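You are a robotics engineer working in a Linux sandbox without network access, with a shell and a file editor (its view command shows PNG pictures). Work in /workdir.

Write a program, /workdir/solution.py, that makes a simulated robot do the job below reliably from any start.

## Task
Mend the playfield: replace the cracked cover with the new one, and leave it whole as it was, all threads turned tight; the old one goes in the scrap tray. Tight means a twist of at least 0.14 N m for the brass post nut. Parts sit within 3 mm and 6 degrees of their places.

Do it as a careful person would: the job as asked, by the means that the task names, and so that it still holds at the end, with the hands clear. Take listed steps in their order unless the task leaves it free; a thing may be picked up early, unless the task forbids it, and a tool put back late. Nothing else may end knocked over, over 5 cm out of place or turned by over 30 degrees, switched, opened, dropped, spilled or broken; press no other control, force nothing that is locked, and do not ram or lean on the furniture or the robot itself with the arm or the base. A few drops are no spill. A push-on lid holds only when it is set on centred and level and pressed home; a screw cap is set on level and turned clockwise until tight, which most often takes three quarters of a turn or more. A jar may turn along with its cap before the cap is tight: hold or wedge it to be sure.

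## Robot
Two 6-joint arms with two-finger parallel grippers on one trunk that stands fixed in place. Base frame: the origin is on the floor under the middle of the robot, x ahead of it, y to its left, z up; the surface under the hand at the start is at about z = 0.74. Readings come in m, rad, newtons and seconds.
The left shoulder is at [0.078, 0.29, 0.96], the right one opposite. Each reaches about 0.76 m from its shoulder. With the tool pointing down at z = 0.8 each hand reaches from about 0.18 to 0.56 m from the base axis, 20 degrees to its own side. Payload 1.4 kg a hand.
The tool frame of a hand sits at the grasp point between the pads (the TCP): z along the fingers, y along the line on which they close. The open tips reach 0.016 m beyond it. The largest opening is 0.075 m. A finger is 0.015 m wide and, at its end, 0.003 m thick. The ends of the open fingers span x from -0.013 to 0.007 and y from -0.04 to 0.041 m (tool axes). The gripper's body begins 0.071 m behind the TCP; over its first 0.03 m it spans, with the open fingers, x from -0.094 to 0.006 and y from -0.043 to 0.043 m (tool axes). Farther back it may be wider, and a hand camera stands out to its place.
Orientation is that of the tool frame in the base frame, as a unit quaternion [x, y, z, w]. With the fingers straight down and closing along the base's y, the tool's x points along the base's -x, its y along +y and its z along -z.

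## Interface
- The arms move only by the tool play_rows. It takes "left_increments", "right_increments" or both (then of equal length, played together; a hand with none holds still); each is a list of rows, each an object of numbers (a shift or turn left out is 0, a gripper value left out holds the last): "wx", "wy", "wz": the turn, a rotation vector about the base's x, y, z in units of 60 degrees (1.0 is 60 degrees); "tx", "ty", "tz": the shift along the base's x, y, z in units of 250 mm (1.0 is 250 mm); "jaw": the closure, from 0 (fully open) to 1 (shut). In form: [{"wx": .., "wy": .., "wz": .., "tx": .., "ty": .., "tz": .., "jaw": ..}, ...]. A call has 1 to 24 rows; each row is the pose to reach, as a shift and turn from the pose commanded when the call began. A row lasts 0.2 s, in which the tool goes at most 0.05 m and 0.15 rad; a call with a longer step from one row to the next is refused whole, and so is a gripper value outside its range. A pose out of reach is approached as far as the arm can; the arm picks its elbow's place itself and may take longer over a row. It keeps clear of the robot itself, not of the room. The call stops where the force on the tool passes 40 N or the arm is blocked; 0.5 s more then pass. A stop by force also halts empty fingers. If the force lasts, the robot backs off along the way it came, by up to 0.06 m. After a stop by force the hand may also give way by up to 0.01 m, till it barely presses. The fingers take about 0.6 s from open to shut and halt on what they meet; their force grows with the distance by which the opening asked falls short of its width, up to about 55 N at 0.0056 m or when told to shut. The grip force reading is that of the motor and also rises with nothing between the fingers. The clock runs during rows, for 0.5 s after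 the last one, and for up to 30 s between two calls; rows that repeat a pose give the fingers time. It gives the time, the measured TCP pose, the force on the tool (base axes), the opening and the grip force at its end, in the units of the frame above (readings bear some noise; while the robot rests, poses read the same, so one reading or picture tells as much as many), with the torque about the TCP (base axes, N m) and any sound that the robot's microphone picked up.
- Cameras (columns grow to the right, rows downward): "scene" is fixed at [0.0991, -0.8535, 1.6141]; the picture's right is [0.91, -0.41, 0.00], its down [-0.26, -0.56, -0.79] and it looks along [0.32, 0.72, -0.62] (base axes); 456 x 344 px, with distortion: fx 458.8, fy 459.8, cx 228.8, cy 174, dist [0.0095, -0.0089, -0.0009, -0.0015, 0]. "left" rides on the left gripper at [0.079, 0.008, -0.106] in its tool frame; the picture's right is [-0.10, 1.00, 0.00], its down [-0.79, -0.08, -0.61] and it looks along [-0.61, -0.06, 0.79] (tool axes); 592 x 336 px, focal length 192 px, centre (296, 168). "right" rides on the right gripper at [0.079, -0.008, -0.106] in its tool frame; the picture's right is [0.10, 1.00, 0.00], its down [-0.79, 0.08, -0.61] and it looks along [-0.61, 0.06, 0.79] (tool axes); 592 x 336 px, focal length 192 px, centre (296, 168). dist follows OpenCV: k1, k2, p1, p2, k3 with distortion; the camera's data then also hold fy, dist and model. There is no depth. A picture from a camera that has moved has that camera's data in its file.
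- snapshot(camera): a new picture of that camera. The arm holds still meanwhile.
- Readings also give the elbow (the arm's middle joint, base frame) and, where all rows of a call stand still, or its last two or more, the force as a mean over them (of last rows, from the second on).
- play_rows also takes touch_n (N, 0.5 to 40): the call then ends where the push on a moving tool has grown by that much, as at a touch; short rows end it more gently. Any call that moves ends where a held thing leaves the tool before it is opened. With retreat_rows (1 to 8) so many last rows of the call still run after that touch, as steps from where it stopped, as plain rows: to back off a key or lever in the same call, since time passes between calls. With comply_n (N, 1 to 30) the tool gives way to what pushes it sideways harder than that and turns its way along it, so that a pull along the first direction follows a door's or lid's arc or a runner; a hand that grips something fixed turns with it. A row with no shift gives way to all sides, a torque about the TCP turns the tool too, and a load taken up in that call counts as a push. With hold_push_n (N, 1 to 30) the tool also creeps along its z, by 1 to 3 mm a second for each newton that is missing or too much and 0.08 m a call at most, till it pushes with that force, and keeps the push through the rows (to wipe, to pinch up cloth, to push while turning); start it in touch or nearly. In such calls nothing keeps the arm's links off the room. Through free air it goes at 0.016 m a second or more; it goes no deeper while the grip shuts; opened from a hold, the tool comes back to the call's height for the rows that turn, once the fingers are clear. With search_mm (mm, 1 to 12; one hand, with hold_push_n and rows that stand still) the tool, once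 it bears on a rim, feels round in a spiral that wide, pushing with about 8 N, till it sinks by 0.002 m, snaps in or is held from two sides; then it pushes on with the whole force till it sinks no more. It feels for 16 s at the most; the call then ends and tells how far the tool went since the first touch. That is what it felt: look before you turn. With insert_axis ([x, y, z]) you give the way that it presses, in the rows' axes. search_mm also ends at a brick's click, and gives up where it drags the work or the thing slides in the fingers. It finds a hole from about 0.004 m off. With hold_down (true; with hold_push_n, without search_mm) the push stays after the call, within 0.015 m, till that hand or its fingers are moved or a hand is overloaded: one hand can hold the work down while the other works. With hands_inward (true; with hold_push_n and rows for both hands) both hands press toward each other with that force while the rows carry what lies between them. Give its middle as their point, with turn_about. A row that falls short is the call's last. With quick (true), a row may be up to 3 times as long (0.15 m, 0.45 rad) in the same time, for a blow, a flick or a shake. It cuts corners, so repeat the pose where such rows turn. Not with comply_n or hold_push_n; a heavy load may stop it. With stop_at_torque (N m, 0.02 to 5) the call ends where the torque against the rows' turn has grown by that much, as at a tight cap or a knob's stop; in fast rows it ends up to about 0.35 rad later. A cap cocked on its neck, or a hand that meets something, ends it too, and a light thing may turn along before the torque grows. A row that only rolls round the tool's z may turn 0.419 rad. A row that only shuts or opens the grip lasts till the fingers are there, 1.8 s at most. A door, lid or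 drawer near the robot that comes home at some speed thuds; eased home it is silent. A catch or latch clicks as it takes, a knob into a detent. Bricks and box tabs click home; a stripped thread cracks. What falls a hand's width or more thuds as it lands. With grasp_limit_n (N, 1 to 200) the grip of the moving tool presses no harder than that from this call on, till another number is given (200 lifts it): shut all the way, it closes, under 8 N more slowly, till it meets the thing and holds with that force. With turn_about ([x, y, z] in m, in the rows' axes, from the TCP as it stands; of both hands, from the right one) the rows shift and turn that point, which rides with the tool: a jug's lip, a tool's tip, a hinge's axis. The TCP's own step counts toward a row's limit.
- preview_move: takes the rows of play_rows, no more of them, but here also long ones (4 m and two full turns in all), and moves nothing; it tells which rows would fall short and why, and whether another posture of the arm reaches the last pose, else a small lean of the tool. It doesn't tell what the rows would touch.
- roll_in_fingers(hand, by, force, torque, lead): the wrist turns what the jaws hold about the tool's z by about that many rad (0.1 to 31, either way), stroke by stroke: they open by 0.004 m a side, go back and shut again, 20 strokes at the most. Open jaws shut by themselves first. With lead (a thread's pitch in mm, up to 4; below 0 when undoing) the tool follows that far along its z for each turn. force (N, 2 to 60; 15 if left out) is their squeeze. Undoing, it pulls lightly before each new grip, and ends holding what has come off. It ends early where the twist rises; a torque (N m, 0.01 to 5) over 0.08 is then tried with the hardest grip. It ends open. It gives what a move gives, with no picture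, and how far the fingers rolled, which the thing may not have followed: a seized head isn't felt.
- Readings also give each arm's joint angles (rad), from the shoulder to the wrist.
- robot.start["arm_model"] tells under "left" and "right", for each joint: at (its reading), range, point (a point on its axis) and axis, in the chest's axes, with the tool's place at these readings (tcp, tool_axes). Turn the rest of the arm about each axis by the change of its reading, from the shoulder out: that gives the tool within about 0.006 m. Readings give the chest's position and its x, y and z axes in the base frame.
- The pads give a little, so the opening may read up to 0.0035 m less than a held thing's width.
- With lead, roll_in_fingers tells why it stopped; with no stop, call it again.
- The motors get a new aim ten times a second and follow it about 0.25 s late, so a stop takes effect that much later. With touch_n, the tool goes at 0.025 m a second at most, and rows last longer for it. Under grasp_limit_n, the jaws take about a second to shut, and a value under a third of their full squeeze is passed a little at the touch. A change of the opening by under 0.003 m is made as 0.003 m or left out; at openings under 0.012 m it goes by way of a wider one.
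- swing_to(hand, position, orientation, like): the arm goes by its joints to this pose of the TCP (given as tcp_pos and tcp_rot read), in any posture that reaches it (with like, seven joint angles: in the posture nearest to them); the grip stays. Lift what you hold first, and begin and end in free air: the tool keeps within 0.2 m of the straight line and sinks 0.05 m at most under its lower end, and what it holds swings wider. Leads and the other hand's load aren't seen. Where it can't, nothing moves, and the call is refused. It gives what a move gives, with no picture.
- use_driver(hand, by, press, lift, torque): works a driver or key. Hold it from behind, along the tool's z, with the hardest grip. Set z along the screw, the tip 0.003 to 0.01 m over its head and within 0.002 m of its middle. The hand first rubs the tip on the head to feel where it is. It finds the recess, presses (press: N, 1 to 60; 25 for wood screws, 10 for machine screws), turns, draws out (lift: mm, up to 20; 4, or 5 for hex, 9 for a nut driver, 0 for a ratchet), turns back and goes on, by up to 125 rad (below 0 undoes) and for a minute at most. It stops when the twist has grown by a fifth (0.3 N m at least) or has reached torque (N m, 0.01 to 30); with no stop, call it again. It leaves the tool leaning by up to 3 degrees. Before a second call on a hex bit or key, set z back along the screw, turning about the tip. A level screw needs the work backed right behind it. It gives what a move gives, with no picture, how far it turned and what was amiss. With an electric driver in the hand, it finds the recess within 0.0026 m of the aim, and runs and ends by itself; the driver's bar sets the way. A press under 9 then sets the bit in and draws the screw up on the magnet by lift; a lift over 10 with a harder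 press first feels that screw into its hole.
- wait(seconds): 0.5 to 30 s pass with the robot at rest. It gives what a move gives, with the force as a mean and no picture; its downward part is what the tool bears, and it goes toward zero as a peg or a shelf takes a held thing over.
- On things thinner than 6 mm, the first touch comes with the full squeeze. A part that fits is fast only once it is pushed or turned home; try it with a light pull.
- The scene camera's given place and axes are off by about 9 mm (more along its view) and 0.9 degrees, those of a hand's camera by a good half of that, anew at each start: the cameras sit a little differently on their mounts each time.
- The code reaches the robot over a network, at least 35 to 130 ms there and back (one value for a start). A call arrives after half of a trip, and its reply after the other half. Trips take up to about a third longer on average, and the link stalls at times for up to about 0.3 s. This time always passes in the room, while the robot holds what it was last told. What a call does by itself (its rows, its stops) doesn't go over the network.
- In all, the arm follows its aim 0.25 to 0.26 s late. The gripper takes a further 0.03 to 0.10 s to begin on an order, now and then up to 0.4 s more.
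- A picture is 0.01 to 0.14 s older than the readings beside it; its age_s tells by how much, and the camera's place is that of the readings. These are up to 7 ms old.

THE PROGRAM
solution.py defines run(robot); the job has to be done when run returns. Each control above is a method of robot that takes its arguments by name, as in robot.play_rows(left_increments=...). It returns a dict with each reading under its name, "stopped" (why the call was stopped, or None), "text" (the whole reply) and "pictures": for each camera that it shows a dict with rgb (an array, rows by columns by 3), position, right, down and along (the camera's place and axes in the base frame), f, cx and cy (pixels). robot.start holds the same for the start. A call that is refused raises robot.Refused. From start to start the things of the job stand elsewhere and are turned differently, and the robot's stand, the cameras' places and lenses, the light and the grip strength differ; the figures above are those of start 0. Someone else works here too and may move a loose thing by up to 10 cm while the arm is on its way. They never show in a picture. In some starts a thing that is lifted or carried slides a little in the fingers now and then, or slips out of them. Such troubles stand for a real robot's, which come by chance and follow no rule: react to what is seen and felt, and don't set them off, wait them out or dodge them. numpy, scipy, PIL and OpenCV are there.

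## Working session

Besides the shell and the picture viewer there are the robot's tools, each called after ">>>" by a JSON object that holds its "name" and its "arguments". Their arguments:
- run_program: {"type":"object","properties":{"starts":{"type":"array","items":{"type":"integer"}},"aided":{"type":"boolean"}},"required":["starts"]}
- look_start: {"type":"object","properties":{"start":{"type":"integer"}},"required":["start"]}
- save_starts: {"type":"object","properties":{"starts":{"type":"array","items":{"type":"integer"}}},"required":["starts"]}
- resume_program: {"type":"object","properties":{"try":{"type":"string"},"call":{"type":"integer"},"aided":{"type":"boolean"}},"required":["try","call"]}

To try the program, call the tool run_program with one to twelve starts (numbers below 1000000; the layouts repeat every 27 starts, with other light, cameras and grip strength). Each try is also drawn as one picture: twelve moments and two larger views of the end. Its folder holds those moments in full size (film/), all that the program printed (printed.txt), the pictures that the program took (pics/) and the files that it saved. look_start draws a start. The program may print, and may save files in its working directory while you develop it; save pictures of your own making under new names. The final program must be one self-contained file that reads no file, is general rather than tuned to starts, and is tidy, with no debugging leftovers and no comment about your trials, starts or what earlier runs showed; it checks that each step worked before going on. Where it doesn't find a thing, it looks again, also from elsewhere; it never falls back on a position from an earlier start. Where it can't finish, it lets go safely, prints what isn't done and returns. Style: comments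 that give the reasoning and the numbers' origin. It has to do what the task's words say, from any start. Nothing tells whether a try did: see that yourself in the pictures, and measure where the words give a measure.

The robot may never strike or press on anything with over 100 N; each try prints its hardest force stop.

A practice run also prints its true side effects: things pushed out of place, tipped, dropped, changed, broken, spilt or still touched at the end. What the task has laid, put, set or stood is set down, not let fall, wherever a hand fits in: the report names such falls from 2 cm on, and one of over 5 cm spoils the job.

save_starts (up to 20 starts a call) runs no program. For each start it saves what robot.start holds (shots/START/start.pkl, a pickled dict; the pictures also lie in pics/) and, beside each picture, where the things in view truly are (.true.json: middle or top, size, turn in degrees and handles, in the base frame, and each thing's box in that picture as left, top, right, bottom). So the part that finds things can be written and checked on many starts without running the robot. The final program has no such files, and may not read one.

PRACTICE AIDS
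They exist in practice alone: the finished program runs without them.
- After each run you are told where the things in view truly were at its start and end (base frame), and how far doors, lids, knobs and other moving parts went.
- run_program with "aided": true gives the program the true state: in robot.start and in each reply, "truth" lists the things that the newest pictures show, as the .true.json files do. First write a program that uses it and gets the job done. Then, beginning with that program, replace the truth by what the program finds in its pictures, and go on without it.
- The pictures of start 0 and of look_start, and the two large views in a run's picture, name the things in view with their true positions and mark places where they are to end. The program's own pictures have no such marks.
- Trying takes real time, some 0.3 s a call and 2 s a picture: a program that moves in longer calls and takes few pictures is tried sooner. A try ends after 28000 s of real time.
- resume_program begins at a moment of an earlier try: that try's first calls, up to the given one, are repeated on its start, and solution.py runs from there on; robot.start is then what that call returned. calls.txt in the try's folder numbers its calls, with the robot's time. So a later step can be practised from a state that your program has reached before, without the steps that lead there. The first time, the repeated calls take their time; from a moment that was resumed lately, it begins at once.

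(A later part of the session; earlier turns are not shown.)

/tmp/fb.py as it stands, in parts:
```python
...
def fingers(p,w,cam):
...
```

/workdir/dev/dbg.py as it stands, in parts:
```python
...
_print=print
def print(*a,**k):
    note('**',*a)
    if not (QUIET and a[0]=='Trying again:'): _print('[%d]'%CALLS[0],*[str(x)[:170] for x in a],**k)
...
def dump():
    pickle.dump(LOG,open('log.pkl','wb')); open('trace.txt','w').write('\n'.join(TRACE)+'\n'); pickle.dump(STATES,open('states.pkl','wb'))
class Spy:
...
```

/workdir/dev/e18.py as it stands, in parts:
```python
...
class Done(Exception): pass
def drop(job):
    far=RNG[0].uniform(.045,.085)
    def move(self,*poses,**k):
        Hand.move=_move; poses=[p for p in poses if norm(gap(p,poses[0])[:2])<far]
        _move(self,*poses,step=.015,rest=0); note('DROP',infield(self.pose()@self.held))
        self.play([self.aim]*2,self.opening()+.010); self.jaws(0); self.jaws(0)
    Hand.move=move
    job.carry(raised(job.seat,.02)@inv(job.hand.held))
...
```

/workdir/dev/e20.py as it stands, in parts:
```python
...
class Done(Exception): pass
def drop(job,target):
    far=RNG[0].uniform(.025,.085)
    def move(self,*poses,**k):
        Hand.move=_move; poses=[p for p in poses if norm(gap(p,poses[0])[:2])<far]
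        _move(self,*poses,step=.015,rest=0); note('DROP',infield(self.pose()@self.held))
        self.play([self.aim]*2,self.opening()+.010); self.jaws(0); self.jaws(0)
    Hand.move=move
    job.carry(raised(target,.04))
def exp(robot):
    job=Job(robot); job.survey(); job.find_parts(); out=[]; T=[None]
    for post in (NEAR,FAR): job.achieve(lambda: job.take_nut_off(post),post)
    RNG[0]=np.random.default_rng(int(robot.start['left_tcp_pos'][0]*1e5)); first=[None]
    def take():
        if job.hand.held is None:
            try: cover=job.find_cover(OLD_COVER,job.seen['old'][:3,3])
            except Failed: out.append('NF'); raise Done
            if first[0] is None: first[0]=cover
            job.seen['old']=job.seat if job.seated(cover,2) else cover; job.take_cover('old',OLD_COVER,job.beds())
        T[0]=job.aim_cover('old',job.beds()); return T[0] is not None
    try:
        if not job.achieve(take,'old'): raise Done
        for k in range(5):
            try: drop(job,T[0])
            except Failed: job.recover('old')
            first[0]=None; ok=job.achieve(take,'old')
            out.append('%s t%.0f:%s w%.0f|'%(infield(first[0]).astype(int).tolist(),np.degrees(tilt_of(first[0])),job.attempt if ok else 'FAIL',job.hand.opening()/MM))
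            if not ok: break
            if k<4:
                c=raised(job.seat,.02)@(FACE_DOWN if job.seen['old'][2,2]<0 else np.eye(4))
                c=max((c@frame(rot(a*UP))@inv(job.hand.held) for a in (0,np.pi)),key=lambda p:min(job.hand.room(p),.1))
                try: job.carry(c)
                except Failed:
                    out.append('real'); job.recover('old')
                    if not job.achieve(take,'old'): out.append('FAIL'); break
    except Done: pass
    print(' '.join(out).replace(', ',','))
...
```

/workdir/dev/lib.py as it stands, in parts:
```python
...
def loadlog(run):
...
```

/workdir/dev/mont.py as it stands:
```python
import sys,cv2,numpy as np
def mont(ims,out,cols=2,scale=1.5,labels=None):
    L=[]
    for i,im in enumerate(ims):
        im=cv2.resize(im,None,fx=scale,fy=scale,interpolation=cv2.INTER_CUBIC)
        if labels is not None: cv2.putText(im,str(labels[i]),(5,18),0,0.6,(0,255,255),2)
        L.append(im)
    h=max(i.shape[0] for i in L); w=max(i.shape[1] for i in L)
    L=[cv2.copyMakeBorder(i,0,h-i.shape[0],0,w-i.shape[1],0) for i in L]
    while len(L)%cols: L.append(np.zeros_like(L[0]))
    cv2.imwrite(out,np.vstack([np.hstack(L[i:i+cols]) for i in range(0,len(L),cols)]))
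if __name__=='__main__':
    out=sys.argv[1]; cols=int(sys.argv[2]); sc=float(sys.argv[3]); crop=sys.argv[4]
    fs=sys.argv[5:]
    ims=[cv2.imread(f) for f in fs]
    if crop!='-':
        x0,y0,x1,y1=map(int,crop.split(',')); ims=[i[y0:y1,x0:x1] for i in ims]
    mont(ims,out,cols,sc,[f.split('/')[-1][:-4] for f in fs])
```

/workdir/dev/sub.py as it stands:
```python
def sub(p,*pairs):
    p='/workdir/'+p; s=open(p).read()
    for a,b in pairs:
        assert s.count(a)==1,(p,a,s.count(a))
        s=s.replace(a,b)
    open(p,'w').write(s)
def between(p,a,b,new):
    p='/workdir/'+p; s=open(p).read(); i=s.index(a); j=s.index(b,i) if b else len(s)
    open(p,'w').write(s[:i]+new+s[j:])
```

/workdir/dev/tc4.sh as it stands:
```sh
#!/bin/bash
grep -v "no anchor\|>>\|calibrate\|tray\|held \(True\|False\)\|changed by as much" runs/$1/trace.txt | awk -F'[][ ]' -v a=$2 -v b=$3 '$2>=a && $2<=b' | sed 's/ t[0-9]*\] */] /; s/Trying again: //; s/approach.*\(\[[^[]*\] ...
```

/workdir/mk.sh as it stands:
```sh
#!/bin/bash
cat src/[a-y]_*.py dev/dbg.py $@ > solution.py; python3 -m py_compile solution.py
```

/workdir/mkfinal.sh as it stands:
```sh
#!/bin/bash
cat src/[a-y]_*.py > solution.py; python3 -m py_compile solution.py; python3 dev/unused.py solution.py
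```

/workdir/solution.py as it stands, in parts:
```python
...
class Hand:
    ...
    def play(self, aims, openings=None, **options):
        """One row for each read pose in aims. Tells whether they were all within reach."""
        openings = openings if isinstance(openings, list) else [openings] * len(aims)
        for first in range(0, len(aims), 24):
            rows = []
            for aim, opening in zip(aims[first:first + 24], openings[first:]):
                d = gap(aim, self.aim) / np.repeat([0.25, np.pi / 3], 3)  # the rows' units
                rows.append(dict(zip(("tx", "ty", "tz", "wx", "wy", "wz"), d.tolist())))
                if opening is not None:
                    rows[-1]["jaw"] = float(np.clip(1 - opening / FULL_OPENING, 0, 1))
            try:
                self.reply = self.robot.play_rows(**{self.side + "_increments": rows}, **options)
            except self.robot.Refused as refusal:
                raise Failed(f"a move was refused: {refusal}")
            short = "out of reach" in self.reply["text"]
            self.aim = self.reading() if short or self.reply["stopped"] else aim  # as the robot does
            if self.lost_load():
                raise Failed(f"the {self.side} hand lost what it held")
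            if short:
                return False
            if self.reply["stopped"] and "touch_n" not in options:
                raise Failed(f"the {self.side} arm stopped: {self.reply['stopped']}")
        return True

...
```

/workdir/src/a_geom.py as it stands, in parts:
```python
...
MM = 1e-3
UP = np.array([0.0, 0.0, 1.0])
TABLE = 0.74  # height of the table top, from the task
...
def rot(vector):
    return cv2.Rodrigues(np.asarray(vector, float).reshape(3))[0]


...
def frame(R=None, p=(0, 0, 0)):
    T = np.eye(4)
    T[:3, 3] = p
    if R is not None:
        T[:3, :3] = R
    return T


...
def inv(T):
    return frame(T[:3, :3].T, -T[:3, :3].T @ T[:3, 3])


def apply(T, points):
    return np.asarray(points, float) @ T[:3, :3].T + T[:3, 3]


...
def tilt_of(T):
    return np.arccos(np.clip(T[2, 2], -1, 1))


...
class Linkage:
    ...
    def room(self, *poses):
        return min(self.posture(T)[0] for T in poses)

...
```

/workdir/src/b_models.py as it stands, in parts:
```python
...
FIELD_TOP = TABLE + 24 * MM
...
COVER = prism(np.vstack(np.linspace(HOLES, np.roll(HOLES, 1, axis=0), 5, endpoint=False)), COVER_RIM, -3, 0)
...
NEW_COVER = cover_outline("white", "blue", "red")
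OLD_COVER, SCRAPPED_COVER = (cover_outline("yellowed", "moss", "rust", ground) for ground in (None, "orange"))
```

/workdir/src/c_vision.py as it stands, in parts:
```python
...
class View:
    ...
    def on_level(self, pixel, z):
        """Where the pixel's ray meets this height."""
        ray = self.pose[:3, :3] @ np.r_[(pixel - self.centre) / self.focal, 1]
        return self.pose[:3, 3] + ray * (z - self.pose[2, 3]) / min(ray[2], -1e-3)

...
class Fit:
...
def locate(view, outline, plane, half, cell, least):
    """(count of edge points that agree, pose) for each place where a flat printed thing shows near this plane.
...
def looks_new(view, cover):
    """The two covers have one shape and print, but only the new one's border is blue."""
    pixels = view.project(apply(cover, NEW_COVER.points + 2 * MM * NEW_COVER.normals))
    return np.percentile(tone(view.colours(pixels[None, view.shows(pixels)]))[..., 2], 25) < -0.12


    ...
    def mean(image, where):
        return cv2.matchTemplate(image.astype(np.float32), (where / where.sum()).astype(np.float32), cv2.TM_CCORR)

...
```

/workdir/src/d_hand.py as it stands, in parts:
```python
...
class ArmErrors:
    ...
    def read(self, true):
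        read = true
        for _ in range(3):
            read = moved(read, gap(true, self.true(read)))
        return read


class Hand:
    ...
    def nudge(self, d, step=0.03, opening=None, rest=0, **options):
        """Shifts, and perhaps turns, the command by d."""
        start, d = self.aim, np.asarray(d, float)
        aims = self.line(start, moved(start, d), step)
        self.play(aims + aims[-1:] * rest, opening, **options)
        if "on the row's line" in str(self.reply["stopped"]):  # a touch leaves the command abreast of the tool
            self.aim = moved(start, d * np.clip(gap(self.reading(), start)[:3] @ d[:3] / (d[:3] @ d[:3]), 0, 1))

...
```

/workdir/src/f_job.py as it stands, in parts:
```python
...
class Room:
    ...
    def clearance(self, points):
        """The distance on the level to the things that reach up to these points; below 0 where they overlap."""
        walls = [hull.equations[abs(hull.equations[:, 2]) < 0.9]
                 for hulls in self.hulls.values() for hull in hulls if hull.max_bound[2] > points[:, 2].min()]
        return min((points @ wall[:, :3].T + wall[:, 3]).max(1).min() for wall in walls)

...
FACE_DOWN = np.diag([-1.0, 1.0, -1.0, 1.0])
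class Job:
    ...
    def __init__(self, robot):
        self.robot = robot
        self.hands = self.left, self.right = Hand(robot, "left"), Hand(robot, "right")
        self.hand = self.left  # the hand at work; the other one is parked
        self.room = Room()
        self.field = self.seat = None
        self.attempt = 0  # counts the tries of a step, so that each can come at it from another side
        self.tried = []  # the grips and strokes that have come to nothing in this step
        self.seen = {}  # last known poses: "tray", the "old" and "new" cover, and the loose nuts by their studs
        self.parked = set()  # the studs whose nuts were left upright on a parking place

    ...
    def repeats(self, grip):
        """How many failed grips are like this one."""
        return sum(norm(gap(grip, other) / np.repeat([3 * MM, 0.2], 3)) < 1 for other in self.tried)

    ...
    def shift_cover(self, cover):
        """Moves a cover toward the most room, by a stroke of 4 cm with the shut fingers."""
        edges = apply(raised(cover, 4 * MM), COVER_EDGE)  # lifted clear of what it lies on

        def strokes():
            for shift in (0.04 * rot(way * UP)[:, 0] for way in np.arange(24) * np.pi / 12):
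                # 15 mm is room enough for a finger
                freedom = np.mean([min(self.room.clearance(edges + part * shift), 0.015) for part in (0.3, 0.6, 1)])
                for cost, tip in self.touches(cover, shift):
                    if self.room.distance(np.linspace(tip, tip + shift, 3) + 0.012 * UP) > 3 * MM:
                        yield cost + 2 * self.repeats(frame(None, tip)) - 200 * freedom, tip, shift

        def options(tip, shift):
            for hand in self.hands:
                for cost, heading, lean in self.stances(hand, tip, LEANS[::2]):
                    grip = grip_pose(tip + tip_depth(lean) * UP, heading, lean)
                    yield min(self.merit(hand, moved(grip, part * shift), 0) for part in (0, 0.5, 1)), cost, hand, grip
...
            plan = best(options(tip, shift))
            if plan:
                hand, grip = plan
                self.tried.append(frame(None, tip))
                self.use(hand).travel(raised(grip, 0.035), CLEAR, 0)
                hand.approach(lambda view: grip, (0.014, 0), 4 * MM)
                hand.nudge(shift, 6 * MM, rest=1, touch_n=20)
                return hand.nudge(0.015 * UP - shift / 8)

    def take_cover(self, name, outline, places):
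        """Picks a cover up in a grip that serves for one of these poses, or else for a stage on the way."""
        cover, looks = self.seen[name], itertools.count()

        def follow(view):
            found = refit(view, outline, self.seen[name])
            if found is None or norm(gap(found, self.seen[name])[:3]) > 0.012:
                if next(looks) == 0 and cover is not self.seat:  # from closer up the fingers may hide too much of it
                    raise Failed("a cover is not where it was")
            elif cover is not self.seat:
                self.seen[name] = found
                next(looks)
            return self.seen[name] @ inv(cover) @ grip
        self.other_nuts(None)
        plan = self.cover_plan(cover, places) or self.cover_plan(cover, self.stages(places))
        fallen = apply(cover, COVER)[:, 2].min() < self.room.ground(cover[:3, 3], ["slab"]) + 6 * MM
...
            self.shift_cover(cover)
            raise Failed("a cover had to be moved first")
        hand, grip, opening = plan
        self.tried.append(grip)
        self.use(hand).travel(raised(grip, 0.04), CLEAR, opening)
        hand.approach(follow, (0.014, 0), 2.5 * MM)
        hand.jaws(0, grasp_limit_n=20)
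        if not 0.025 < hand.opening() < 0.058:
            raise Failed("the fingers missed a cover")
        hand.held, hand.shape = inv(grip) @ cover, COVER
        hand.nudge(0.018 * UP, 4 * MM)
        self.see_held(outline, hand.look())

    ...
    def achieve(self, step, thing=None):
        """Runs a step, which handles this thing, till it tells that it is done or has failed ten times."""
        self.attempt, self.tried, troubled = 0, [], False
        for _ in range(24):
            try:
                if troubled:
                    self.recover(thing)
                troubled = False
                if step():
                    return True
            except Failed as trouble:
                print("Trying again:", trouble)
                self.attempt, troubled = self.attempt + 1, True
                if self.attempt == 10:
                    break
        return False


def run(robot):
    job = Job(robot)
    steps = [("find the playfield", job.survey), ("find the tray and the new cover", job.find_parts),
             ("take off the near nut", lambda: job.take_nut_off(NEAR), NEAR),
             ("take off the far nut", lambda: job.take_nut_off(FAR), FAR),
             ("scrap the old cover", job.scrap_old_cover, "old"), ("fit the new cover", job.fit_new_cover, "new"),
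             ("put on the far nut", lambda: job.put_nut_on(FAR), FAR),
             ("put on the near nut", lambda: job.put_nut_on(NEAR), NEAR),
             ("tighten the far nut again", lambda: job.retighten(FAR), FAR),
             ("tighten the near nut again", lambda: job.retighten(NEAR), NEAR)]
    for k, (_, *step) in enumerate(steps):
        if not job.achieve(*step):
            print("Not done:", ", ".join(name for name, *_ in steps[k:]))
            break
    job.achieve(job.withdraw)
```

```bash
cd /workdir; cat > /tmp/ed.py <<'EOF'
exec(open('/workdir/dev/sub.py').read())
sub('src/f_job.py',
('''        """Moves a cover toward the most room, by a stroke of 4 cm with the shut fingers."""
''','''        """Moves a cover toward the most room, by a stroke of 5 cm with the shut fingers.

        15 mm is room enough for a finger. Between ways that are much alike, it keeps to the last one.
        """
'''),
('''            for shift in (0.04 * rot(way * UP)[:, 0] for way in np.arange(24) * np.pi / 12):
                # 15 mm is room enough for a finger
                freedom = np.mean([min(self.room.clearance(edges + part * shift), 0.015) for part in (0.3, 0.6, 1)])
''','''            for shift in (0.05 * rot(way * UP)[:, 0] for way in np.arange(24) * np.pi / 12):
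                freedom = np.mean([min(self.room.clearance(edges + part * shift), 0.015) for part in (0.25, 0.5, 0.8)])
                gain = 200 * freedom + 250 * shift @ self.stroke
'''),
("cost + 2 * self.repeats(frame(None, tip)) - 200 * freedom, tip, shift","cost + 2 * self.repeats(frame(None, tip)) - gain, tip, shift"),
('''                hand, grip = plan
                self.tried.append(frame(None, tip))
''','''                (hand, grip), self.stroke = plan, shift
                self.tried.append(frame(None, tip))
'''),
('''        self.seen = {}  #''','''        self.stroke = np.zeros(3)  # the last of them by which a cover was moved
        self.seen = {}  #'''),
("self.attempt, self.tried, troubled = 0, [], False","self.attempt, self.tried, self.stroke, troubled = 0, [], np.zeros(3), False"),
("# the last of them by which a cover was moved","# the last shift by which a cover was moved in this step"),
("hand.nudge(0.015 * UP - shift / 8)","hand.nudge(0.015 * UP - shift / 10)"))
EOF
python3 /tmp/ed.py; awk 'length>120' src/*.py; cat > dev/e22.py <<'EOF'
_runs=[]
EOF
python3 - <<'EOF'
# one experiment: odd starts drop the old cover, even ones the new cover
a=open('/workdir/dev/e18.py').read(); b=open('/workdir/dev/e20.py').read()
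a=a[:a.index('def run(')].replace('def drop(','def drop18(').replace('drop(job)','drop18(job)').replace('def exp(','def exp18(')
b=b[:b.index('def run(')].replace('def exp(','def exp20(')
open('/workdir/dev/e18b.py','w').write(a+"def run(robot):\n    try: exp18(Spy(robot))\n    except Exception: _print(traceback.format_exc()[-350:])\n    dump()\nQUIET=True\n")
EOF
rm dev/e22.py dev/e18b.py; ./mk.sh dev/e18.py
```

```text
(no output)
```

>>> {"name": "run_program", "arguments": {"starts": [324,331,336], "aided": true}}

```text
start 324: the program ran to its end; ended at 546 s after 232 calls; force stops 0; side effects: none; picture: runs/044_start324/film.png
truly, at the start (base frame, m): new cover middle [0.388, 0.198, 0.755], turned -79.0 degrees; brass post nut middle [0.543, 0.084, 0.803], turned -78.0 degrees; brass post nut middle [0.445, 0.027, 0.803], turned -78.0 degrees; cracked cover middle [0.494, 0.056, 0.794], turned -78.0 degrees; scrap top [0.535, -0.176, 0.744], turned -78.0 degrees; cover rest middle [0.38, 0.202, 0.747], turned -79.0 degrees; scrap tray middle [0.535, -0.176, 0.752], turned -78.0 degrees
truly, at the end (base frame, m): new cover middle [0.395, 0.211, 0.755], turned -80.0 degrees; brass post nut middle [0.543, 0.084, 0.803], turned -78.0 degrees; brass post nut middle [0.445, 0.027, 0.803], turned -78.0 degrees; cracked cover middle [0.494, 0.056, 0.794], turned -78.0 degrees; cover rest middle [0.383, 0.22, 0.747], turned -79.0 degrees; long shooter spring middle [0.573, -0.434, 0.784], turned -78.0 degrees; playfield leaflet middle [0.734, 0.069, 0.873], turned -78.0 degrees; short barrel spring middle [0.583, -0.482, 0.759], turned -78.0 degrees; spring peg block middle [0.583, -0.482, 0.75], turned -78.0 degrees;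 shooter rod middle [0.621, -0.669, 0.841], turned -78.0 degrees; scrap tray middle [0.535, -0.176, 0.752], turned -78.0 degrees
[232] [-204, -63, -7] [[-127,-46,-22],5,4,w49,r5,real,[-115,-121,-23],0,0,w43,r0,real,[-92,-97,-2],19,0,w36,r0,[-134,-37,-19],19,0,w31,r1,[-144,-33,-18],22,0,w37,r5]

start 331: the program ran to its end; ended at 1162 s after 489 calls; force stops 1, the hardest at 40 N; side effects: none; picture: runs/044_start331/film.png
truly, at the start (base frame, m): new cover middle [0.328, 0.283, 0.755], turned -71.0 degrees; brass post nut middle [0.508, 0.19, 0.803], turned -78.0 degrees; brass post nut middle [0.409, 0.133, 0.803], turned -78.0 degrees; cracked cover middle [0.459, 0.162, 0.794], turned -78.0 degrees; scrap top [0.5, -0.07, 0.744], turned -78.0 degrees; cover rest middle [0.32, 0.287, 0.747], turned -71.0 degrees; scrap tray middle [0.5, -0.07, 0.752], turned -78.0 degrees
truly, at the end (base frame, m): new cover middle [0.316, 0.299, 0.755], turned -82.0 degrees; brass post nut middle [0.508, 0.19, 0.803], turned -78.0 degrees; brass post nut middle [0.409, 0.133, 0.803], turned -78.0 degrees; cracked cover middle [0.459, 0.162, 0.794], turned -78.0 degrees; scrap top [0.5, -0.07, 0.744], turned -78.0 degrees; cover rest middle [0.311, 0.302, 0.747], turned -81.0 degrees; long shooter spring middle [0.538, -0.327, 0.784], turned -78.0 degrees; brass shooter collar middle [0.558, -0.425, 0.755], turned -78.0 degrees; short barrel spring middle [0.548, -0.376, 0.759], turned -78.0 degrees; shooter rod middle [0.586, -0.563, 0.841], turned -78.0 degrees; spring peg block middle [0.548, -0.376, 0.75], turned -78.0 degrees; playfield leaflet middle [0.698, 0.175, 0.873], turned -78.0 degrees; scrap tray middle [0.5, -0.07, 0.752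], turned -78.0 degrees
[489] [-197, -103, -7] [[-127,-60,-18],22,4,w44,r10,[-128,-77,-21],5,4,w43,r8,real,[-116,-125,-23],0,0,w37,r2,real,[-104,-131,-9],17,0,w44,r2,[-130,-69,-19],20,5,w44,r3]

start 336: the program ran to its end; ended at 1579 s after 348 calls; force stops 0; side effects: none; picture: runs/044_start336/film.png
truly, at the start (base frame, m): new cover middle [0.421, 0.263, 0.755], turned -75.0 degrees; brass post nut middle [0.508, 0.119, 0.803], turned -78.0 degrees; brass post nut middle [0.409, 0.062, 0.803], turned -78.0 degrees; cracked cover middle [0.459, 0.091, 0.794], turned -78.0 degrees; scrap top [0.5, -0.14, 0.744], turned -78.0 degrees; cover rest middle [0.412, 0.267, 0.747], turned -75.0 degrees; scrap tray middle [0.5, -0.14, 0.752], turned -78.0 degrees; playfield leaflet middle [0.698, 0.104, 0.873], turned -78.0 degrees
truly, at the end (base frame, m): new cover middle [0.408, 0.22, 0.741], turned 107.0 degrees; brass post nut middle [0.508, 0.119, 0.803], turned -78.0 degrees; brass post nut middle [0.409, 0.062, 0.803], turned -78.0 degrees; cracked cover middle [0.459, 0.091, 0.794], turned -78.0 degrees; scrap top [0.5, -0.14, 0.744], turned -78.0 degrees; cover rest middle [0.378, 0.287, 0.747], turned -109.0 degrees; playfield leaflet middle [0.698, 0.104, 0.873], turned -78.0 degrees; long shooter spring middle [0.538, -0.398, 0.784], turned -78.0 degrees; short barrel spring middle [0.548, -0.447, 0.759], turned -78.0 degrees; brass shooter collar middle [0.558, -0.496, 0.755], turned -78.0 degrees; spring peg block middle [0.548, -0.447, 0.75], turned -78.0 degrees; shooter rod middle [0.586, -0.633, 0.841], turned -78.0 degrees; scrap tray middle [0.5, -0.14, 0.752], turned -78.0 degrees
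[348] [-231, -30, -7] [[-132,-4,-23],0,0,w32,r1,[-134,2,-23],0,0,w31,r0,[-146,3,-23],0,1,w32,r1,[-155,-7,-23],0,0,w32,r40,[-184,-13,-12],90,DOWN]
```

```bash
cd /workdir; cp old/final_036.py solution.py; f(){ dev/tc4.sh $1 $2 $3 115 | sed 's/\[[0-9]*\] ap [^;]*;//g; s/a cover had to be moved first/mv/g; s/ rest ([^;]*//g; s/play_rows//g; s/take_cover \([a-z]*\) lean \([0-9]*\) held \[[^]]*\]/take \1 \2/g'; }; f 044_start324 17 165; echo; f 044_start331 150 400 | cut -c1-3000; echo;  f 044_start336 140 215
```

```text
[17] take left 10 w 0.044;[18] DROP [-156. -53. 25.];[26] new left 268 [-126. -45. -21.] tilt 5 -18;[34] DRAG [-126. -45. -21.] [ 3. -50.] left tip [-140. 26. -17.] t5;[36] ** mv;[41] new left 366 [-123. -55. -20.] tilt 5 -24;[47] DRAG [-123. -55. -20.] [-10. -49.] left tip [-116. 23. -15.] t5;[49] ** mv;[54] new left 292 [-123. -90. -22.] tilt 0 -25;[62] ** noplace;[67] new left 310 [-121. -88. -23.] tilt 1 -23;[73] DRAG [-121. -88. -23.] [-10. -49.] left tip [-122. -11. -15.] t1;[75] ** mv;[80] new left 274 [-124. -117. -21.] tilt 1 -26;[91] take left 10 w 0.049;[92] !!  ['ed in row 6 (left hand): the held thing left the tool; the commanded pose is now the measured o;[97] new left 330 [-125. -121. -22.] tilt 1 -27;[106] take left 10 w 0.049;[107] DROP [-106. -95. 16.];[115] new left 295 [-115. -120. -23.] tilt 1 -15;[124] take left 10 w 0.043;[125] !!  ['ed in row 4 (left hand): the held thing left the tool; the commanded pose is now the measured ;[130] new left 263 [-114. -136. -23.] tilt 1 -8;[139] take left 10 w 0.044;[140] DROP [-88. -90. 19.];[148] new left 257 [-91. -97. -2.] tilt 18 -1;[159] take left 30 w 0.036;

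[159] ** noplace;[164] new left 242 [-135. -81. -21.] tilt 5 -7;[170] DRAG [-135. -81. -21.] [ 28. -42.] left tip [-172. -48. -18.] t5;[172] ** mv;[177] new left 336 [-117. -100. -21.] tilt 0 -15;[188] take left 20 w 0.043;[189] !!  ['ed in row 3 (left hand): the held thing left the tool; the commanded pose is now the measured ;[194] new left 280 [-120. -108. -21.] tilt 0 -20;[203] !!  [' so far: 1, the hardest at 40 N', 'ed in row 1 (left hand): the force on the tool passed its l;[203] ** the left arm stopped: stopped in row 1 (left hand): the force on the tool passed its limit at 40 N (the re;[208] new left 419 [-117. -108. -21.] tilt 1 -18;[219] take left 10 w 0.044;[220] !!  [' so far: 1, the hardest at 40 N', 'ed in row 3 (left hand): the held thing left the tool; the ;[226] new left 276 [-116. -124. -22.] tilt 0 -17;[235] take left 15 w 0.037;[236] !!  [' so far: 1, the hardest at 40 N', 'ed in row 4 (left hand): the held thing left the tool; the ;[241] new left 240 [-122. -139. -23.] tilt 0 -17;[250] ** the fingers missed a cover;[255] new left 415 [-133. -150. -22.] tilt 1 -9;[263] !!  [' so far: 1, the hardest at 40 N', 'ed in row 4 (left hand): the held thing left the tool; the ;[263] ** the left hand lost what it held;[268] new left 335 [-134. -153. -22.] tilt 1 -9;[276] !!  [' so far: 1, the hardest at 40 N', 'ed in row 4 (left hand): the held thing left the tool; the ;[276] ** the left hand lost what it held;[281] new left 250 [-135. -158. -22.] tilt 1 -9;[293] ** noplace;[298] new left 446 [-133. -160. -20.] tilt 1 -8;[307] ** the fingers missed a cover;[312] new left 339 [-132. -159. -21.] tilt 1 -9;[321] ** the fingers missed a cover;[326] new left 277 [-137. -165. -22.] tilt 1 -10;[334] !!  [' so far: 1, the hardest at 40 N', 'ed in row 4 (left hand): the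 held thing left the tool; the ;[334] ** the left hand lost what it held;[339] new left 453 [-138. -170. -21.] tilt 1 -10;[345] DRAG [-138. -170. -21.] [ 49. -10.] left tip [-181. -172. -17.] t1;[347] ** mv;[353] new left 350 [-117. -173. -21.] tilt 0 -6;[362] take left 1 w 0.032;[363] DROP [ -97. -131. 12.];[371] new left 273 [-103. -131. -9.] tilt 17 2;[380] take left 12 w 0.044;[387] new left 257 [-197. -105. -9.] tilt 1 -9;[396] take left 10 w 0.044;[397] DROP [-149. -72. 26.];

[147] take left 40 w 0.042;[148] DROP [-157. -9. 27.];[156] new left 273 [-155. -8. -21.] tilt 2 1;[165] take left 10 w 0.032;[172] new left 249 [-231. -28. -6.] tilt 1 -30;[181] take left 10 w 0.044;[182] DROP [-176. -17. 25.];
```

```bash
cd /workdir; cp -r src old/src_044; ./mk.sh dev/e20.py
```

```text
(no output)
```

>>> {"name": "run_program", "arguments": {"starts": [405,411,418,429], "aided": true}}

```text
start 405: the program ran to its end; ended at 847 s after 298 calls; force stops 1, the hardest at 40 N; side effects: sl cracked is still touched; picture: runs/045_start405/film.png
truly, at the start (base frame, m): new cover middle [0.388, 0.198, 0.755], turned -79.0 degrees; brass post nut middle [0.543, 0.084, 0.803], turned -78.0 degrees; brass post nut middle [0.445, 0.027, 0.803], turned -78.0 degrees; cracked cover middle [0.494, 0.056, 0.794], turned -78.0 degrees; scrap top [0.535, -0.176, 0.744], turned -78.0 degrees; cover rest middle [0.38, 0.202, 0.747], turned -79.0 degrees; scrap tray middle [0.535, -0.176, 0.752], turned -78.0 degrees; long shooter spring middle [0.573, -0.434, 0.784], turned -78.0 degrees
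truly, at the end (base frame, m): new cover middle [0.388, 0.198, 0.755], turned -79.0 degrees; brass post nut middle [0.521, 0.123, 0.772], turned -79.0 degrees; brass post nut middle [0.416, 0.078, 0.772], turned -146.0 degrees; cracked cover middle [0.509, -0.028, 0.797], turned -78.0 degrees; scrap top [0.535, -0.176, 0.744], turned -78.0 degrees; scrap tray middle [0.535, -0.176, 0.752], turned -78.0 degrees; playfield leaflet middle [0.734, 0.069, 0.873], turned -78.0 degrees; cover rest middle [0.38, 0.202, 0.747], turned -79.0 degrees; long shooter spring middle [0.573, -0.434, 0.784], turned -78.0 degrees
[298] [42,8,16] t16:0 w49| [8,9,13] t28:1 w37| [35,13,16] t15:0 w44| [13,10,18] t13:5 w48| [50,3,16] t15:0 w45|

start 411: the program ran to its end; ended at 672 s after 244 calls; force stops 0; side effects: sl cracked is still touched; picture: runs/045_start411/film.png
truly, at the start (base frame, m): new cover middle [0.381, 0.187, 0.755], turned -101.0 degrees; brass post nut middle [0.508, 0.049, 0.803], turned -78.0 degrees; brass post nut middle [0.409, -0.008, 0.803], turned -78.0 degrees; cracked cover middle [0.459, 0.02, 0.794], turned -78.0 degrees; scrap top [0.5, -0.211, 0.744], turned -78.0 degrees; cover rest middle [0.375, 0.195, 0.747], turned -101.0 degrees; scrap tray middle [0.5, -0.211, 0.752], turned -78.0 degrees; playfield leaflet middle [0.698, 0.034, 0.873], turned -78.0 degrees
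truly, at the end (base frame, m): new cover middle [0.381, 0.187, 0.755], turned -101.0 degrees; brass post nut middle [0.488, 0.086, 0.772], turned -114.0 degrees; brass post nut middle [0.382, 0.041, 0.772], turned -132.0 degrees; cracked cover middle [0.469, -0.031, 0.796], turned -76.0 degrees; scrap top [0.5, -0.211, 0.744], turned -78.0 degrees; playfield leaflet middle [0.698, 0.034, 0.873], turned -78.0 degrees; scrap tray middle [0.5, -0.211, 0.752], turned -78.0 degrees; cover rest middle [0.375, 0.195, 0.747], turned -101.0 degrees
[244] [14,8,19] t16:1 w31| [13,8,18] t13:1 w32| [35,7,15] t17:0 w45| [12,9,17] t12:1 w32| [17,6,19] t14:0 w33|

start 418: the program ran to its end; ended at 819 s after 305 calls; force stops 0; side effects: sl cracked is still touched; picture: runs/045_start418/film.png
truly, at the start (base frame, m): new cover middle [0.489, 0.161, 0.755], turned -62.0 degrees; brass post nut middle [0.543, 0.013, 0.803], turned -78.0 degrees; brass post nut middle [0.445, -0.044, 0.803], turned -78.0 degrees; cracked cover middle [0.494, -0.015, 0.794], turned -78.0 degrees; scrap top [0.535, -0.247, 0.744], turned -78.0 degrees; cover rest middle [0.48, 0.163, 0.747], turned -62.0 degrees; scrap tray middle [0.535, -0.247, 0.752], turned -78.0 degrees
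truly, at the end (base frame, m): new cover middle [0.489, 0.161, 0.755], turned -62.0 degrees; brass post nut middle [0.526, 0.049, 0.772], turned -15.0 degrees; brass post nut middle [0.416, 0.009, 0.772], turned -84.0 degrees; cracked cover middle [0.533, -0.055, 0.775], turned -99.0 degrees; scrap top [0.535, -0.247, 0.744], turned -78.0 degrees; playfield leaflet middle [0.734, -0.002, 0.873], turned -78.0 degrees; scrap tray middle [0.535, -0.247, 0.752], turned -78.0 degrees; cover rest middle [0.48, 0.163, 0.747], turned -62.0 degrees
[305] [14,6,18] t14:0 w44| [22,7,18] t13:0 w32| [13,4,18] t13:1 w38| [37,8,16] t16:0 w44| [-7,9,9] t36:2 w31|

start 429: the program ran to its end; ended at 1286 s after 291 calls; force stops 0; side effects: none; picture: runs/045_start429/film.png
truly, at the start (base frame, m): new cover middle [0.249, 0.313, 0.755], turned -70.0 degrees; brass post nut middle [0.472, 0.226, 0.803], turned -78.0 degrees; brass post nut middle [0.374, 0.169, 0.803], turned -78.0 degrees; cracked cover middle [0.423, 0.197, 0.794], turned -78.0 degrees; scrap top [0.465, -0.034, 0.744], turned -78.0 degrees; cover rest middle [0.24, 0.316, 0.747], turned -70.0 degrees; scrap tray middle [0.465, -0.034, 0.752], turned -78.0 degrees; long shooter spring middle [0.502, -0.292, 0.784], turned -78.0 degrees
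truly, at the end (base frame, m): new cover middle [0.249, 0.313, 0.755], turned -70.0 degrees; brass post nut middle [0.451, 0.266, 0.772], turned -139.0 degrees; brass post nut middle [0.348, 0.22, 0.772], turned -140.0 degrees; cracked cover middle [0.421, 0.151, 0.775], turned -110.0 degrees; scrap top [0.465, -0.034, 0.744], turned -78.0 degrees; cover rest middle [0.24, 0.316, 0.747], turned -70.0 degrees; brass shooter collar middle [0.522, -0.39, 0.755], turned -78.0 degrees; short barrel spring middle [0.512, -0.341, 0.759], turned -78.0 degrees; long shooter spring middle [0.502, -0.292, 0.784], turned -78.0 degrees; spring peg block middle [0.512, -0.341, 0.75], turned -78.0 degrees; playfield leaflet middle [0.663, 0.211, 0.873], turned -78.0 degrees; shooter housing middle [0.581, -0.674, 0.762], turned -78.0 degrees
[291] [41,10,15] t16:0 w45| [17,-3,20] t16:0 w32| [3,4,18] t14:0 w38| [16,9,19] t16:0 w32| NF
```

```bash
cd /workdir; cp old/final_036.py solution.py; grep -n "DROP" runs/045_start429/trace.txt | tail -1; grep -h "passed its" runs/045_start405/trace.txt | cut -c1-200 | head -1; python3 - <<'EOF'
import pickle
for r in ('045_start429','039_start415'):
    L=pickle.load(open(f'runs/{r}/log.pkl','rb')); print([(l['call'],l['side'][0]) for l in L[-26:]])
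    print([ (t['centre'],t['tilt'],t['yaw']) for l in L[-12:] for t in l['truth'] or [] if t['name']=='cracked cover'][-1:])
EOF
grep -n "def locate" -A48 src/c_vision.py
```

```text
40:[182 t485] DROP [-11. -10.  60.]
[237 t677] !! play_rows [' so far: 1, the hardest at 40 N', 'ed in row 7 (right hand): the force on the tool passed its limit at 40 N (the readings are from after the stop); the commanded pose is now 
[(236, 'l'), (238, 'l'), (242, 'l'), (244, 'l'), (246, 'l'), (248, 'l'), (252, 'r'), (254, 'r'), (257, 'l'), (259, 'l'), (261, 'l'), (263, 'l'), (265, 'l'), (267, 'l'), (269, 'l'), (271, 'l'), (273, 'l'), (275, 'l'), (277, 'l'), (279, 'l'), (281, 'l'), (283, 'l'), (285, 'l'), (287, 'l'), (289, 'l'), (291, 'l')]
[([0.421, 0.151, 0.775], 49, -110.0)]
[(387, 'l'), (389, 'l'), (391, 'l'), (393, 'l'), (395, 'l'), (397, 'l'), (399, 'l'), (401, 'l'), (403, 'l'), (405, 'l'), (407, 'l'), (409, 'l'), (411, 'l'), (413, 'l'), (415, 'l'), (417, 'l'), (419, 'l'), (421, 'l'), (423, 'l'), (425, 'l'), (427, 'l'), (429, 'l'), (431, 'l'), (433, 'l'), (435, 'l'), (437, 'l')]
[([0.537, 0.12, 0.775], 130, 122.0)]
185:def locate(view, outline, plane, half, cell, least):
186-    """(count of edge points that agree, pose) for each place where a flat printed thing shows near this plane.
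187-
188-    The leaflet shows the same things, but smaller and on a slope: a match counts only if
189-    its own perspective puts it within 3 cm and 0.3 rad of the plane.
190-    """
191-    for pose in sweep_outline(view, outline, plane, half, cell):
192-        guess = inv(view.pose) @ pose
193-        fit = fit_outline(view, guess, outline, (8, 6, 4, 2, 2), (0.01, 0.1), guess[:3, 3])
194-        if fit and fit.count >= least and fit.share > 0.5:
195-            off = inv(plane) @ view.pose @ fit.pose
196-            if abs(off[2, 3]) < 0.03 and tilt_of(off) < 0.3:
197-                yield fit.count, plane @ off
198-
199-
200-def looks_new(view, cover):
201-    """The two covers have one shape and print, but only the new one's border is blue."""
202-    pixels = view.project(apply(cover, NEW_COVER.points + 2 * MM * NEW_COVER.normals))
203-    return np.percentile(tone(view.colours(pixels[None, view.shows(pixels)]))[..., 2], 25) < -0.12
204-
205-
206-def warmth(colours):
207-    """Hue (0 is red, 1 yellow) and saturation, for warm colours."""
208-    r, g, b = np.moveaxis(colours, -1, 0)
209-    return (g - b) / np.maximum(r - b, 1), (r - b) / (r + 4)
210-
211-
212-def warm_mask(view, hues, least):
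213-    """The pixels with a hue in this band and at least this saturation."""
214-    hue, saturation = warmth(cv2.GaussianBlur(view.rgb, (0, 0), 0.6))
215-    return np.uint8((saturation > least) & (hue > hues[0]) & (hue < hues[1]) & (view.hidden == 0))
216-
217-
218-def blobs(mask, least):
219-    """Middle pixels of a mask's patches of at least this area, the largest first."""
220-    _, _, stats, middles = cv2.connectedComponentsWithStats(mask)
221-    return [middles[1 + k] for k in np.argsort(-stats[1:, 4]) if stats[1 + k, 4] >= least]
222-
223-
224-def fit_solid(view, mask, solid, guess):
225-    """Fits a convex solid's silhouette to a mask, by sliding and turning it on the table.
226-
227-    Gives (score, pose), with a score up to 1: how much of the silhouette the mask fills, less
228-    how much of a ring round it. A solid that is mostly hidden scores 0.
229-    """
230-    freedoms = np.diag([0.02, 0.02, 0, 0, 0, 0.3])[[0, 1, 5]]  # a unit step in x, y and yaw
231-    corners = view.project(apply(guess, solid))
232-    size = np.ptp(corners, axis=0).max()
233-    if not 4 < size < 600:
```

```bash
cd /workdir; cat > dev/t34.py <<'EOF'
exec(open('/workdir/dev/lib.py').read())
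import time
def within(F,p):
    x,y,_=apply(inv(F),p); return abs(x)<.36 and -.3<y<.14
steep=[(rot(t*rot(k*2*np.pi/n*UP)[0])@R,FIELD_TOP) for R,t,n in ((np.eye(3),.9,8),(FACE_DOWN[:3,:3],.45,6),(FACE_DOWN[:3,:3],.9,8)) for k in range(n)]
def test(l,outline,place):
    v=l['view']; F=l['field']; out=[]
    for i,(R,z) in enumerate(steep):
        for c,p in locate(v,outline,frame(R,[*place[:2],z]),.14,1.4*MM,40):
            if within(F,p[:3,3]) and apply(p,COVER)[:,2].min()>TABLE-.012 and looks_new(v,p)==(outline is NEW_COVER): out.append((c,(apply(inv(F),p[:3,3])/MM).round().astype(int).tolist(),round(np.degrees(tilt_of(p)))))
    return sorted(out)[-1:]
for r,c0 in (('045_start429',185),('039_start415',384)):
    L=loadlog(r); ls=[l for l in L if l['call']>c0 and l['held'] is None]; t=time.time()
    T=[t for l in ls for t in l['truth'] or [] if t['name']=='cracked cover'][-1]
    print(r,'true',(apply(inv(ls[0]['field'])@ls[0]['W'],T['centre'])/MM).round())
    for l in ls[:4]+ls[8:10]+ls[16:18]:
        v=l['view']; place=v.on_level(v.centre,TABLE); print(' ',l['call'],test(l,OLD_COVER,place),test(l,NEW_COVER,place),end=';')
    print((time.time()-t)/16)
    if r[:3]=='045': A=ls[0]['rgb']
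    else: mont([A[...,::-1].copy(),ls[0]['rgb'][...,::-1].copy()],'/workdir/v/a.png',2,1.0,[429,415])
EOF
python3 dev/t34.py
```

```text
Still running in the background as job /tmp/bash_jobs.1000/9cdac2efe419 (pid 13255).
```

View /workdir/v/a.png

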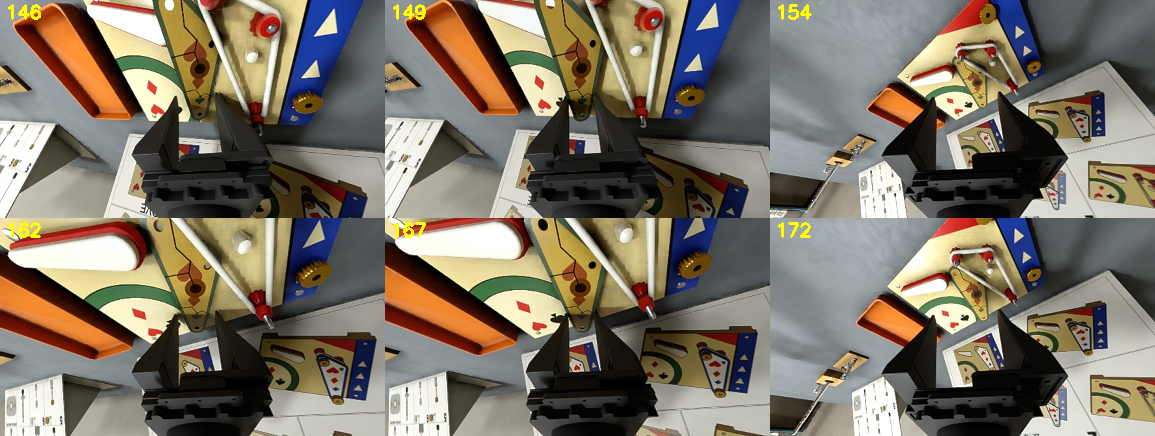

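```bash
cat /tmp/bash_jobs.1000/9cdac2efe419/stdout /tmp/bash_jobs.1000/9cdac2efe419/stderr | cut -c1-600
```

```text
045_start429 true [10. -6. 11.]
  188 [] [];  190 [] [];  192 [] [];  194 [] [];  204 [(46, [127, -47, 8], 133)] [];  206 [] [];  220 [(95, [9, 18, -15], 37)] [];  222 [] [];28.097460076212883
039_start415 true [ 8.  5. 11.]
  385 [] [(43, [52, 112, 75], 128)];  387 [] [];  389 [] [];  391 [] [];  401 [] [];  403 [] [];  417 [] [];  419 [] [];27.02085255086422
```

View /workdir/v/a.png

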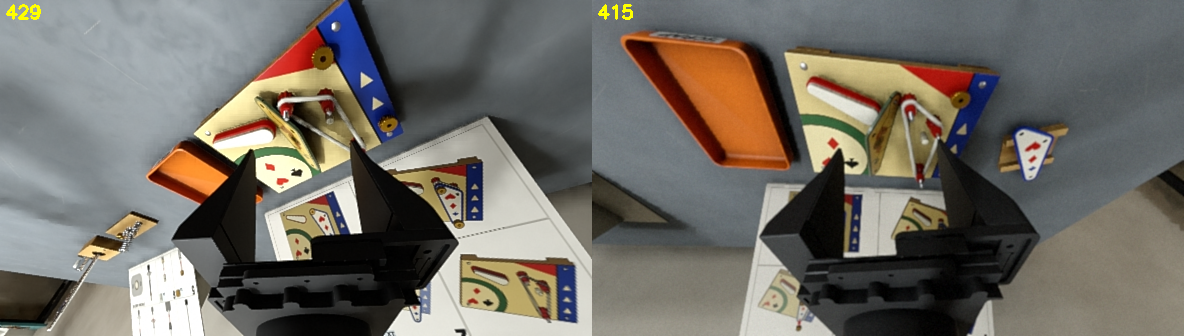

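```bash
cd /workdir; ./mkfinal.sh; cp solution.py old/final_046.py; cp -r src old/src_046; wc -l solution.py; awk 'length>120' solution.py; grep -n "truth\|open(\|pickle\|/workdir" solution.py; diff old/final_036.py solution.py | grep '^>' | cut -c3-
```

```text
unused: ['run']
attrs never read: []
long lines []
1983 solution.py
COVER_EDGE = COVER[len(COVER) // 2:]  # the points on its top
        self.tried = []  # the grips and strokes that have come to nothing in this step
        self.stroke = np.zeros(3)  # the last shift by which a cover was moved in this step
        The fingers stay 4 cm short of the place, which brings it to the middle of the picture. The hand
        at work has learnt its errors best, so it rather turns aside than leaves the look to the other one.
            for hand, aside, lean in itertools.product(hands, (0, 0.6, -0.6, 1.2, -1.2), (0, *LEANS)):
                pose = tool_pose(above, hand.linkage.outward(above) + turn + aside, lean, [-0.04, 0, 0.01])
                cost = 2 * abs(lean - LEANS[0]) + 0.3 * abs(aside) + 0.8 * (hand is not self.hand)
    def touches(self, cover, shift):
        """(cost, place) for the fingertips that are to move a cover by this shift.
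        Best they push its edge, from 9 mm behind it and in line with its middle. Pressed 4 mm (8 N)
        into its face, they draw it along by a part of their way, and the less the more it slopes.
        """
        middle, *holes = apply(cover, np.c_[np.vstack([HOLES.mean(0), HOLES]), np.zeros(4)] * MM)
        edges = apply(cover, COVER_EDGE)
        sides = ConvexHull(edges[:, :2]).equations
        yield 0.5 + 3 * np.hypot(*cover[:2, 2]), middle - 4 * MM * UP
        for tip in [middle, *((middle + hole) / 2 for hole in holes)]:
            lever = abs(np.cross(tip - middle, unit(shift))[2])
            while (sides @ [*tip[:2], 1]).max() < 9 * MM:
                tip = tip - shift / 20
            top = min(edges, key=lambda edge: norm((edge - tip)[:2]))[2]
            floor = max(self.room.ground(tip + part * shift, ["slab", "rest"]) for part in (0, 0.5, 1)) - 2 * MM
            if top > floor:
                yield 20 * lever, np.r_[tip[:2], max(top - 8 * MM, floor)]
    def shift_cover(self, cover):
        """Moves a cover toward the most room, by a stroke of 5 cm with the shut fingers.

        15 mm is room enough for a finger. Between ways that are much alike, it keeps to the last one.
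        """
        edges = apply(raised(cover, 4 * MM), COVER_EDGE)  # lifted clear of what it lies on

        def strokes():
            for shift in (0.05 * rot(way * UP)[:, 0] for way in np.arange(24) * np.pi / 12):
                freedom = np.mean([min(self.room.clearance(edges + part * shift), 0.015) for part in (0.25, 0.5, 0.8)])
                gain = 200 * freedom + 250 * shift @ self.stroke
                for cost, tip in self.touches(cover, shift):
                    if self.room.distance(np.linspace(tip, tip + shift, 3) + 0.012 * UP) > 3 * MM:
                        yield cost + 2 * self.repeats(frame(None, tip)) - gain, tip, shift

        def options(tip, shift):
            for hand in self.hands:
                for cost, heading, lean in self.stances(hand, tip, LEANS[::2]):
                    grip = grip_pose(tip + tip_depth(lean) * UP, heading, lean)
                    yield min(self.merit(hand, moved(grip, part * shift), 0) for part in (0, 0.5, 1)), cost, hand, grip
        for _, tip, shift in sorted(strokes(), key=lambda stroke: stroke[0]):
            plan = best(options(tip, shift))
            if plan:
                (hand, grip), self.stroke = plan, shift
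                self.tried.append(frame(None, tip))
                self.use(hand).travel(raised(grip, 0.035), CLEAR, 0)
                hand.approach(lambda view: grip, (0.014, 0), 4 * MM)
                hand.nudge(shift, 6 * MM, rest=1, touch_n=20)
                return hand.nudge(0.015 * UP - shift / 10)
        fallen = apply(cover, COVER)[:, 2].min() < self.room.ground(cover[:3, 3], ["slab"]) + 6 * MM
        if plan is None or (fallen and self.attempt % 4 == 3):  # it may be caught on something
            self.shift_cover(cover)
            raise Failed("a cover had to be moved first")
        def choose(places, weight):  # the grip was planned with a margin, some of which may be used up
            return best((self.merit(hand, pose, LET_GO) + 0.25, weight * norm(gap(pose, self.field)[:2]), pose)
                        for pose in poses)
        plan = choose(places, 0)
        plan = choose(self.stages(places), 5)  # near the playfield, by which the hands' cameras find their place
        self.attempt, self.tried, self.stroke, troubled = 0, [], np.zeros(3), False
```

>>> {"name": "run_program", "arguments": {"starts": [432]}}

```text
start 432: the program ran to its end; ended at 1080 s after 504 calls; force stops 0; side effects: none; picture: runs/046_start432/film.png
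truly, at the start (base frame, m): new cover middle [0.388, 0.198, 0.755], turned -79.0 degrees; brass post nut middle [0.543, 0.084, 0.803], turned -78.0 degrees; brass post nut middle [0.445, 0.027, 0.803], turned -78.0 degrees; cracked cover middle [0.494, 0.056, 0.794], turned -78.0 degrees; scrap top [0.535, -0.176, 0.744], turned -78.0 degrees; cover rest middle [0.38, 0.202, 0.747], turned -79.0 degrees; scrap tray middle [0.535, -0.176, 0.752], turned -78.0 degrees; playfield leaflet middle [0.734, 0.069, 0.873], turned -78.0 degrees
truly, at the end (base frame, m): new cover middle [0.494, 0.055, 0.794], turned -79.0 degrees; brass post nut middle [0.543, 0.084, 0.803], turned -169.0 degrees; brass post nut middle [0.445, 0.027, 0.803], turned -67.0 degrees; cracked cover middle [0.535, -0.177, 0.745], turned -79.0 degrees; scrap top [0.534, -0.171, 0.744], turned -78.0 degrees; cover rest middle [0.38, 0.202, 0.747], turned -79.0 degrees; long shooter spring middle [0.573, -0.434, 0.784], turned -78.0 degrees; short barrel spring middle [0.583, -0.482, 0.759], turned -78.0 degrees; spring peg block middle [0.583, -0.482, 0.75], turned -78.0 degrees; shooter rod middle [0.621, -0.669, 0.841], turned -78.0 degrees
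Trying again: a cover is not where it was
Trying again: the left hand lost what it held
A nut is tight: it holds 0.25 N m.
A nut is tight: it holds 0.20 N m.
A nut is tight: it holds 0.20 N m.
A nut is tight: it holds 0.26 N m.
```

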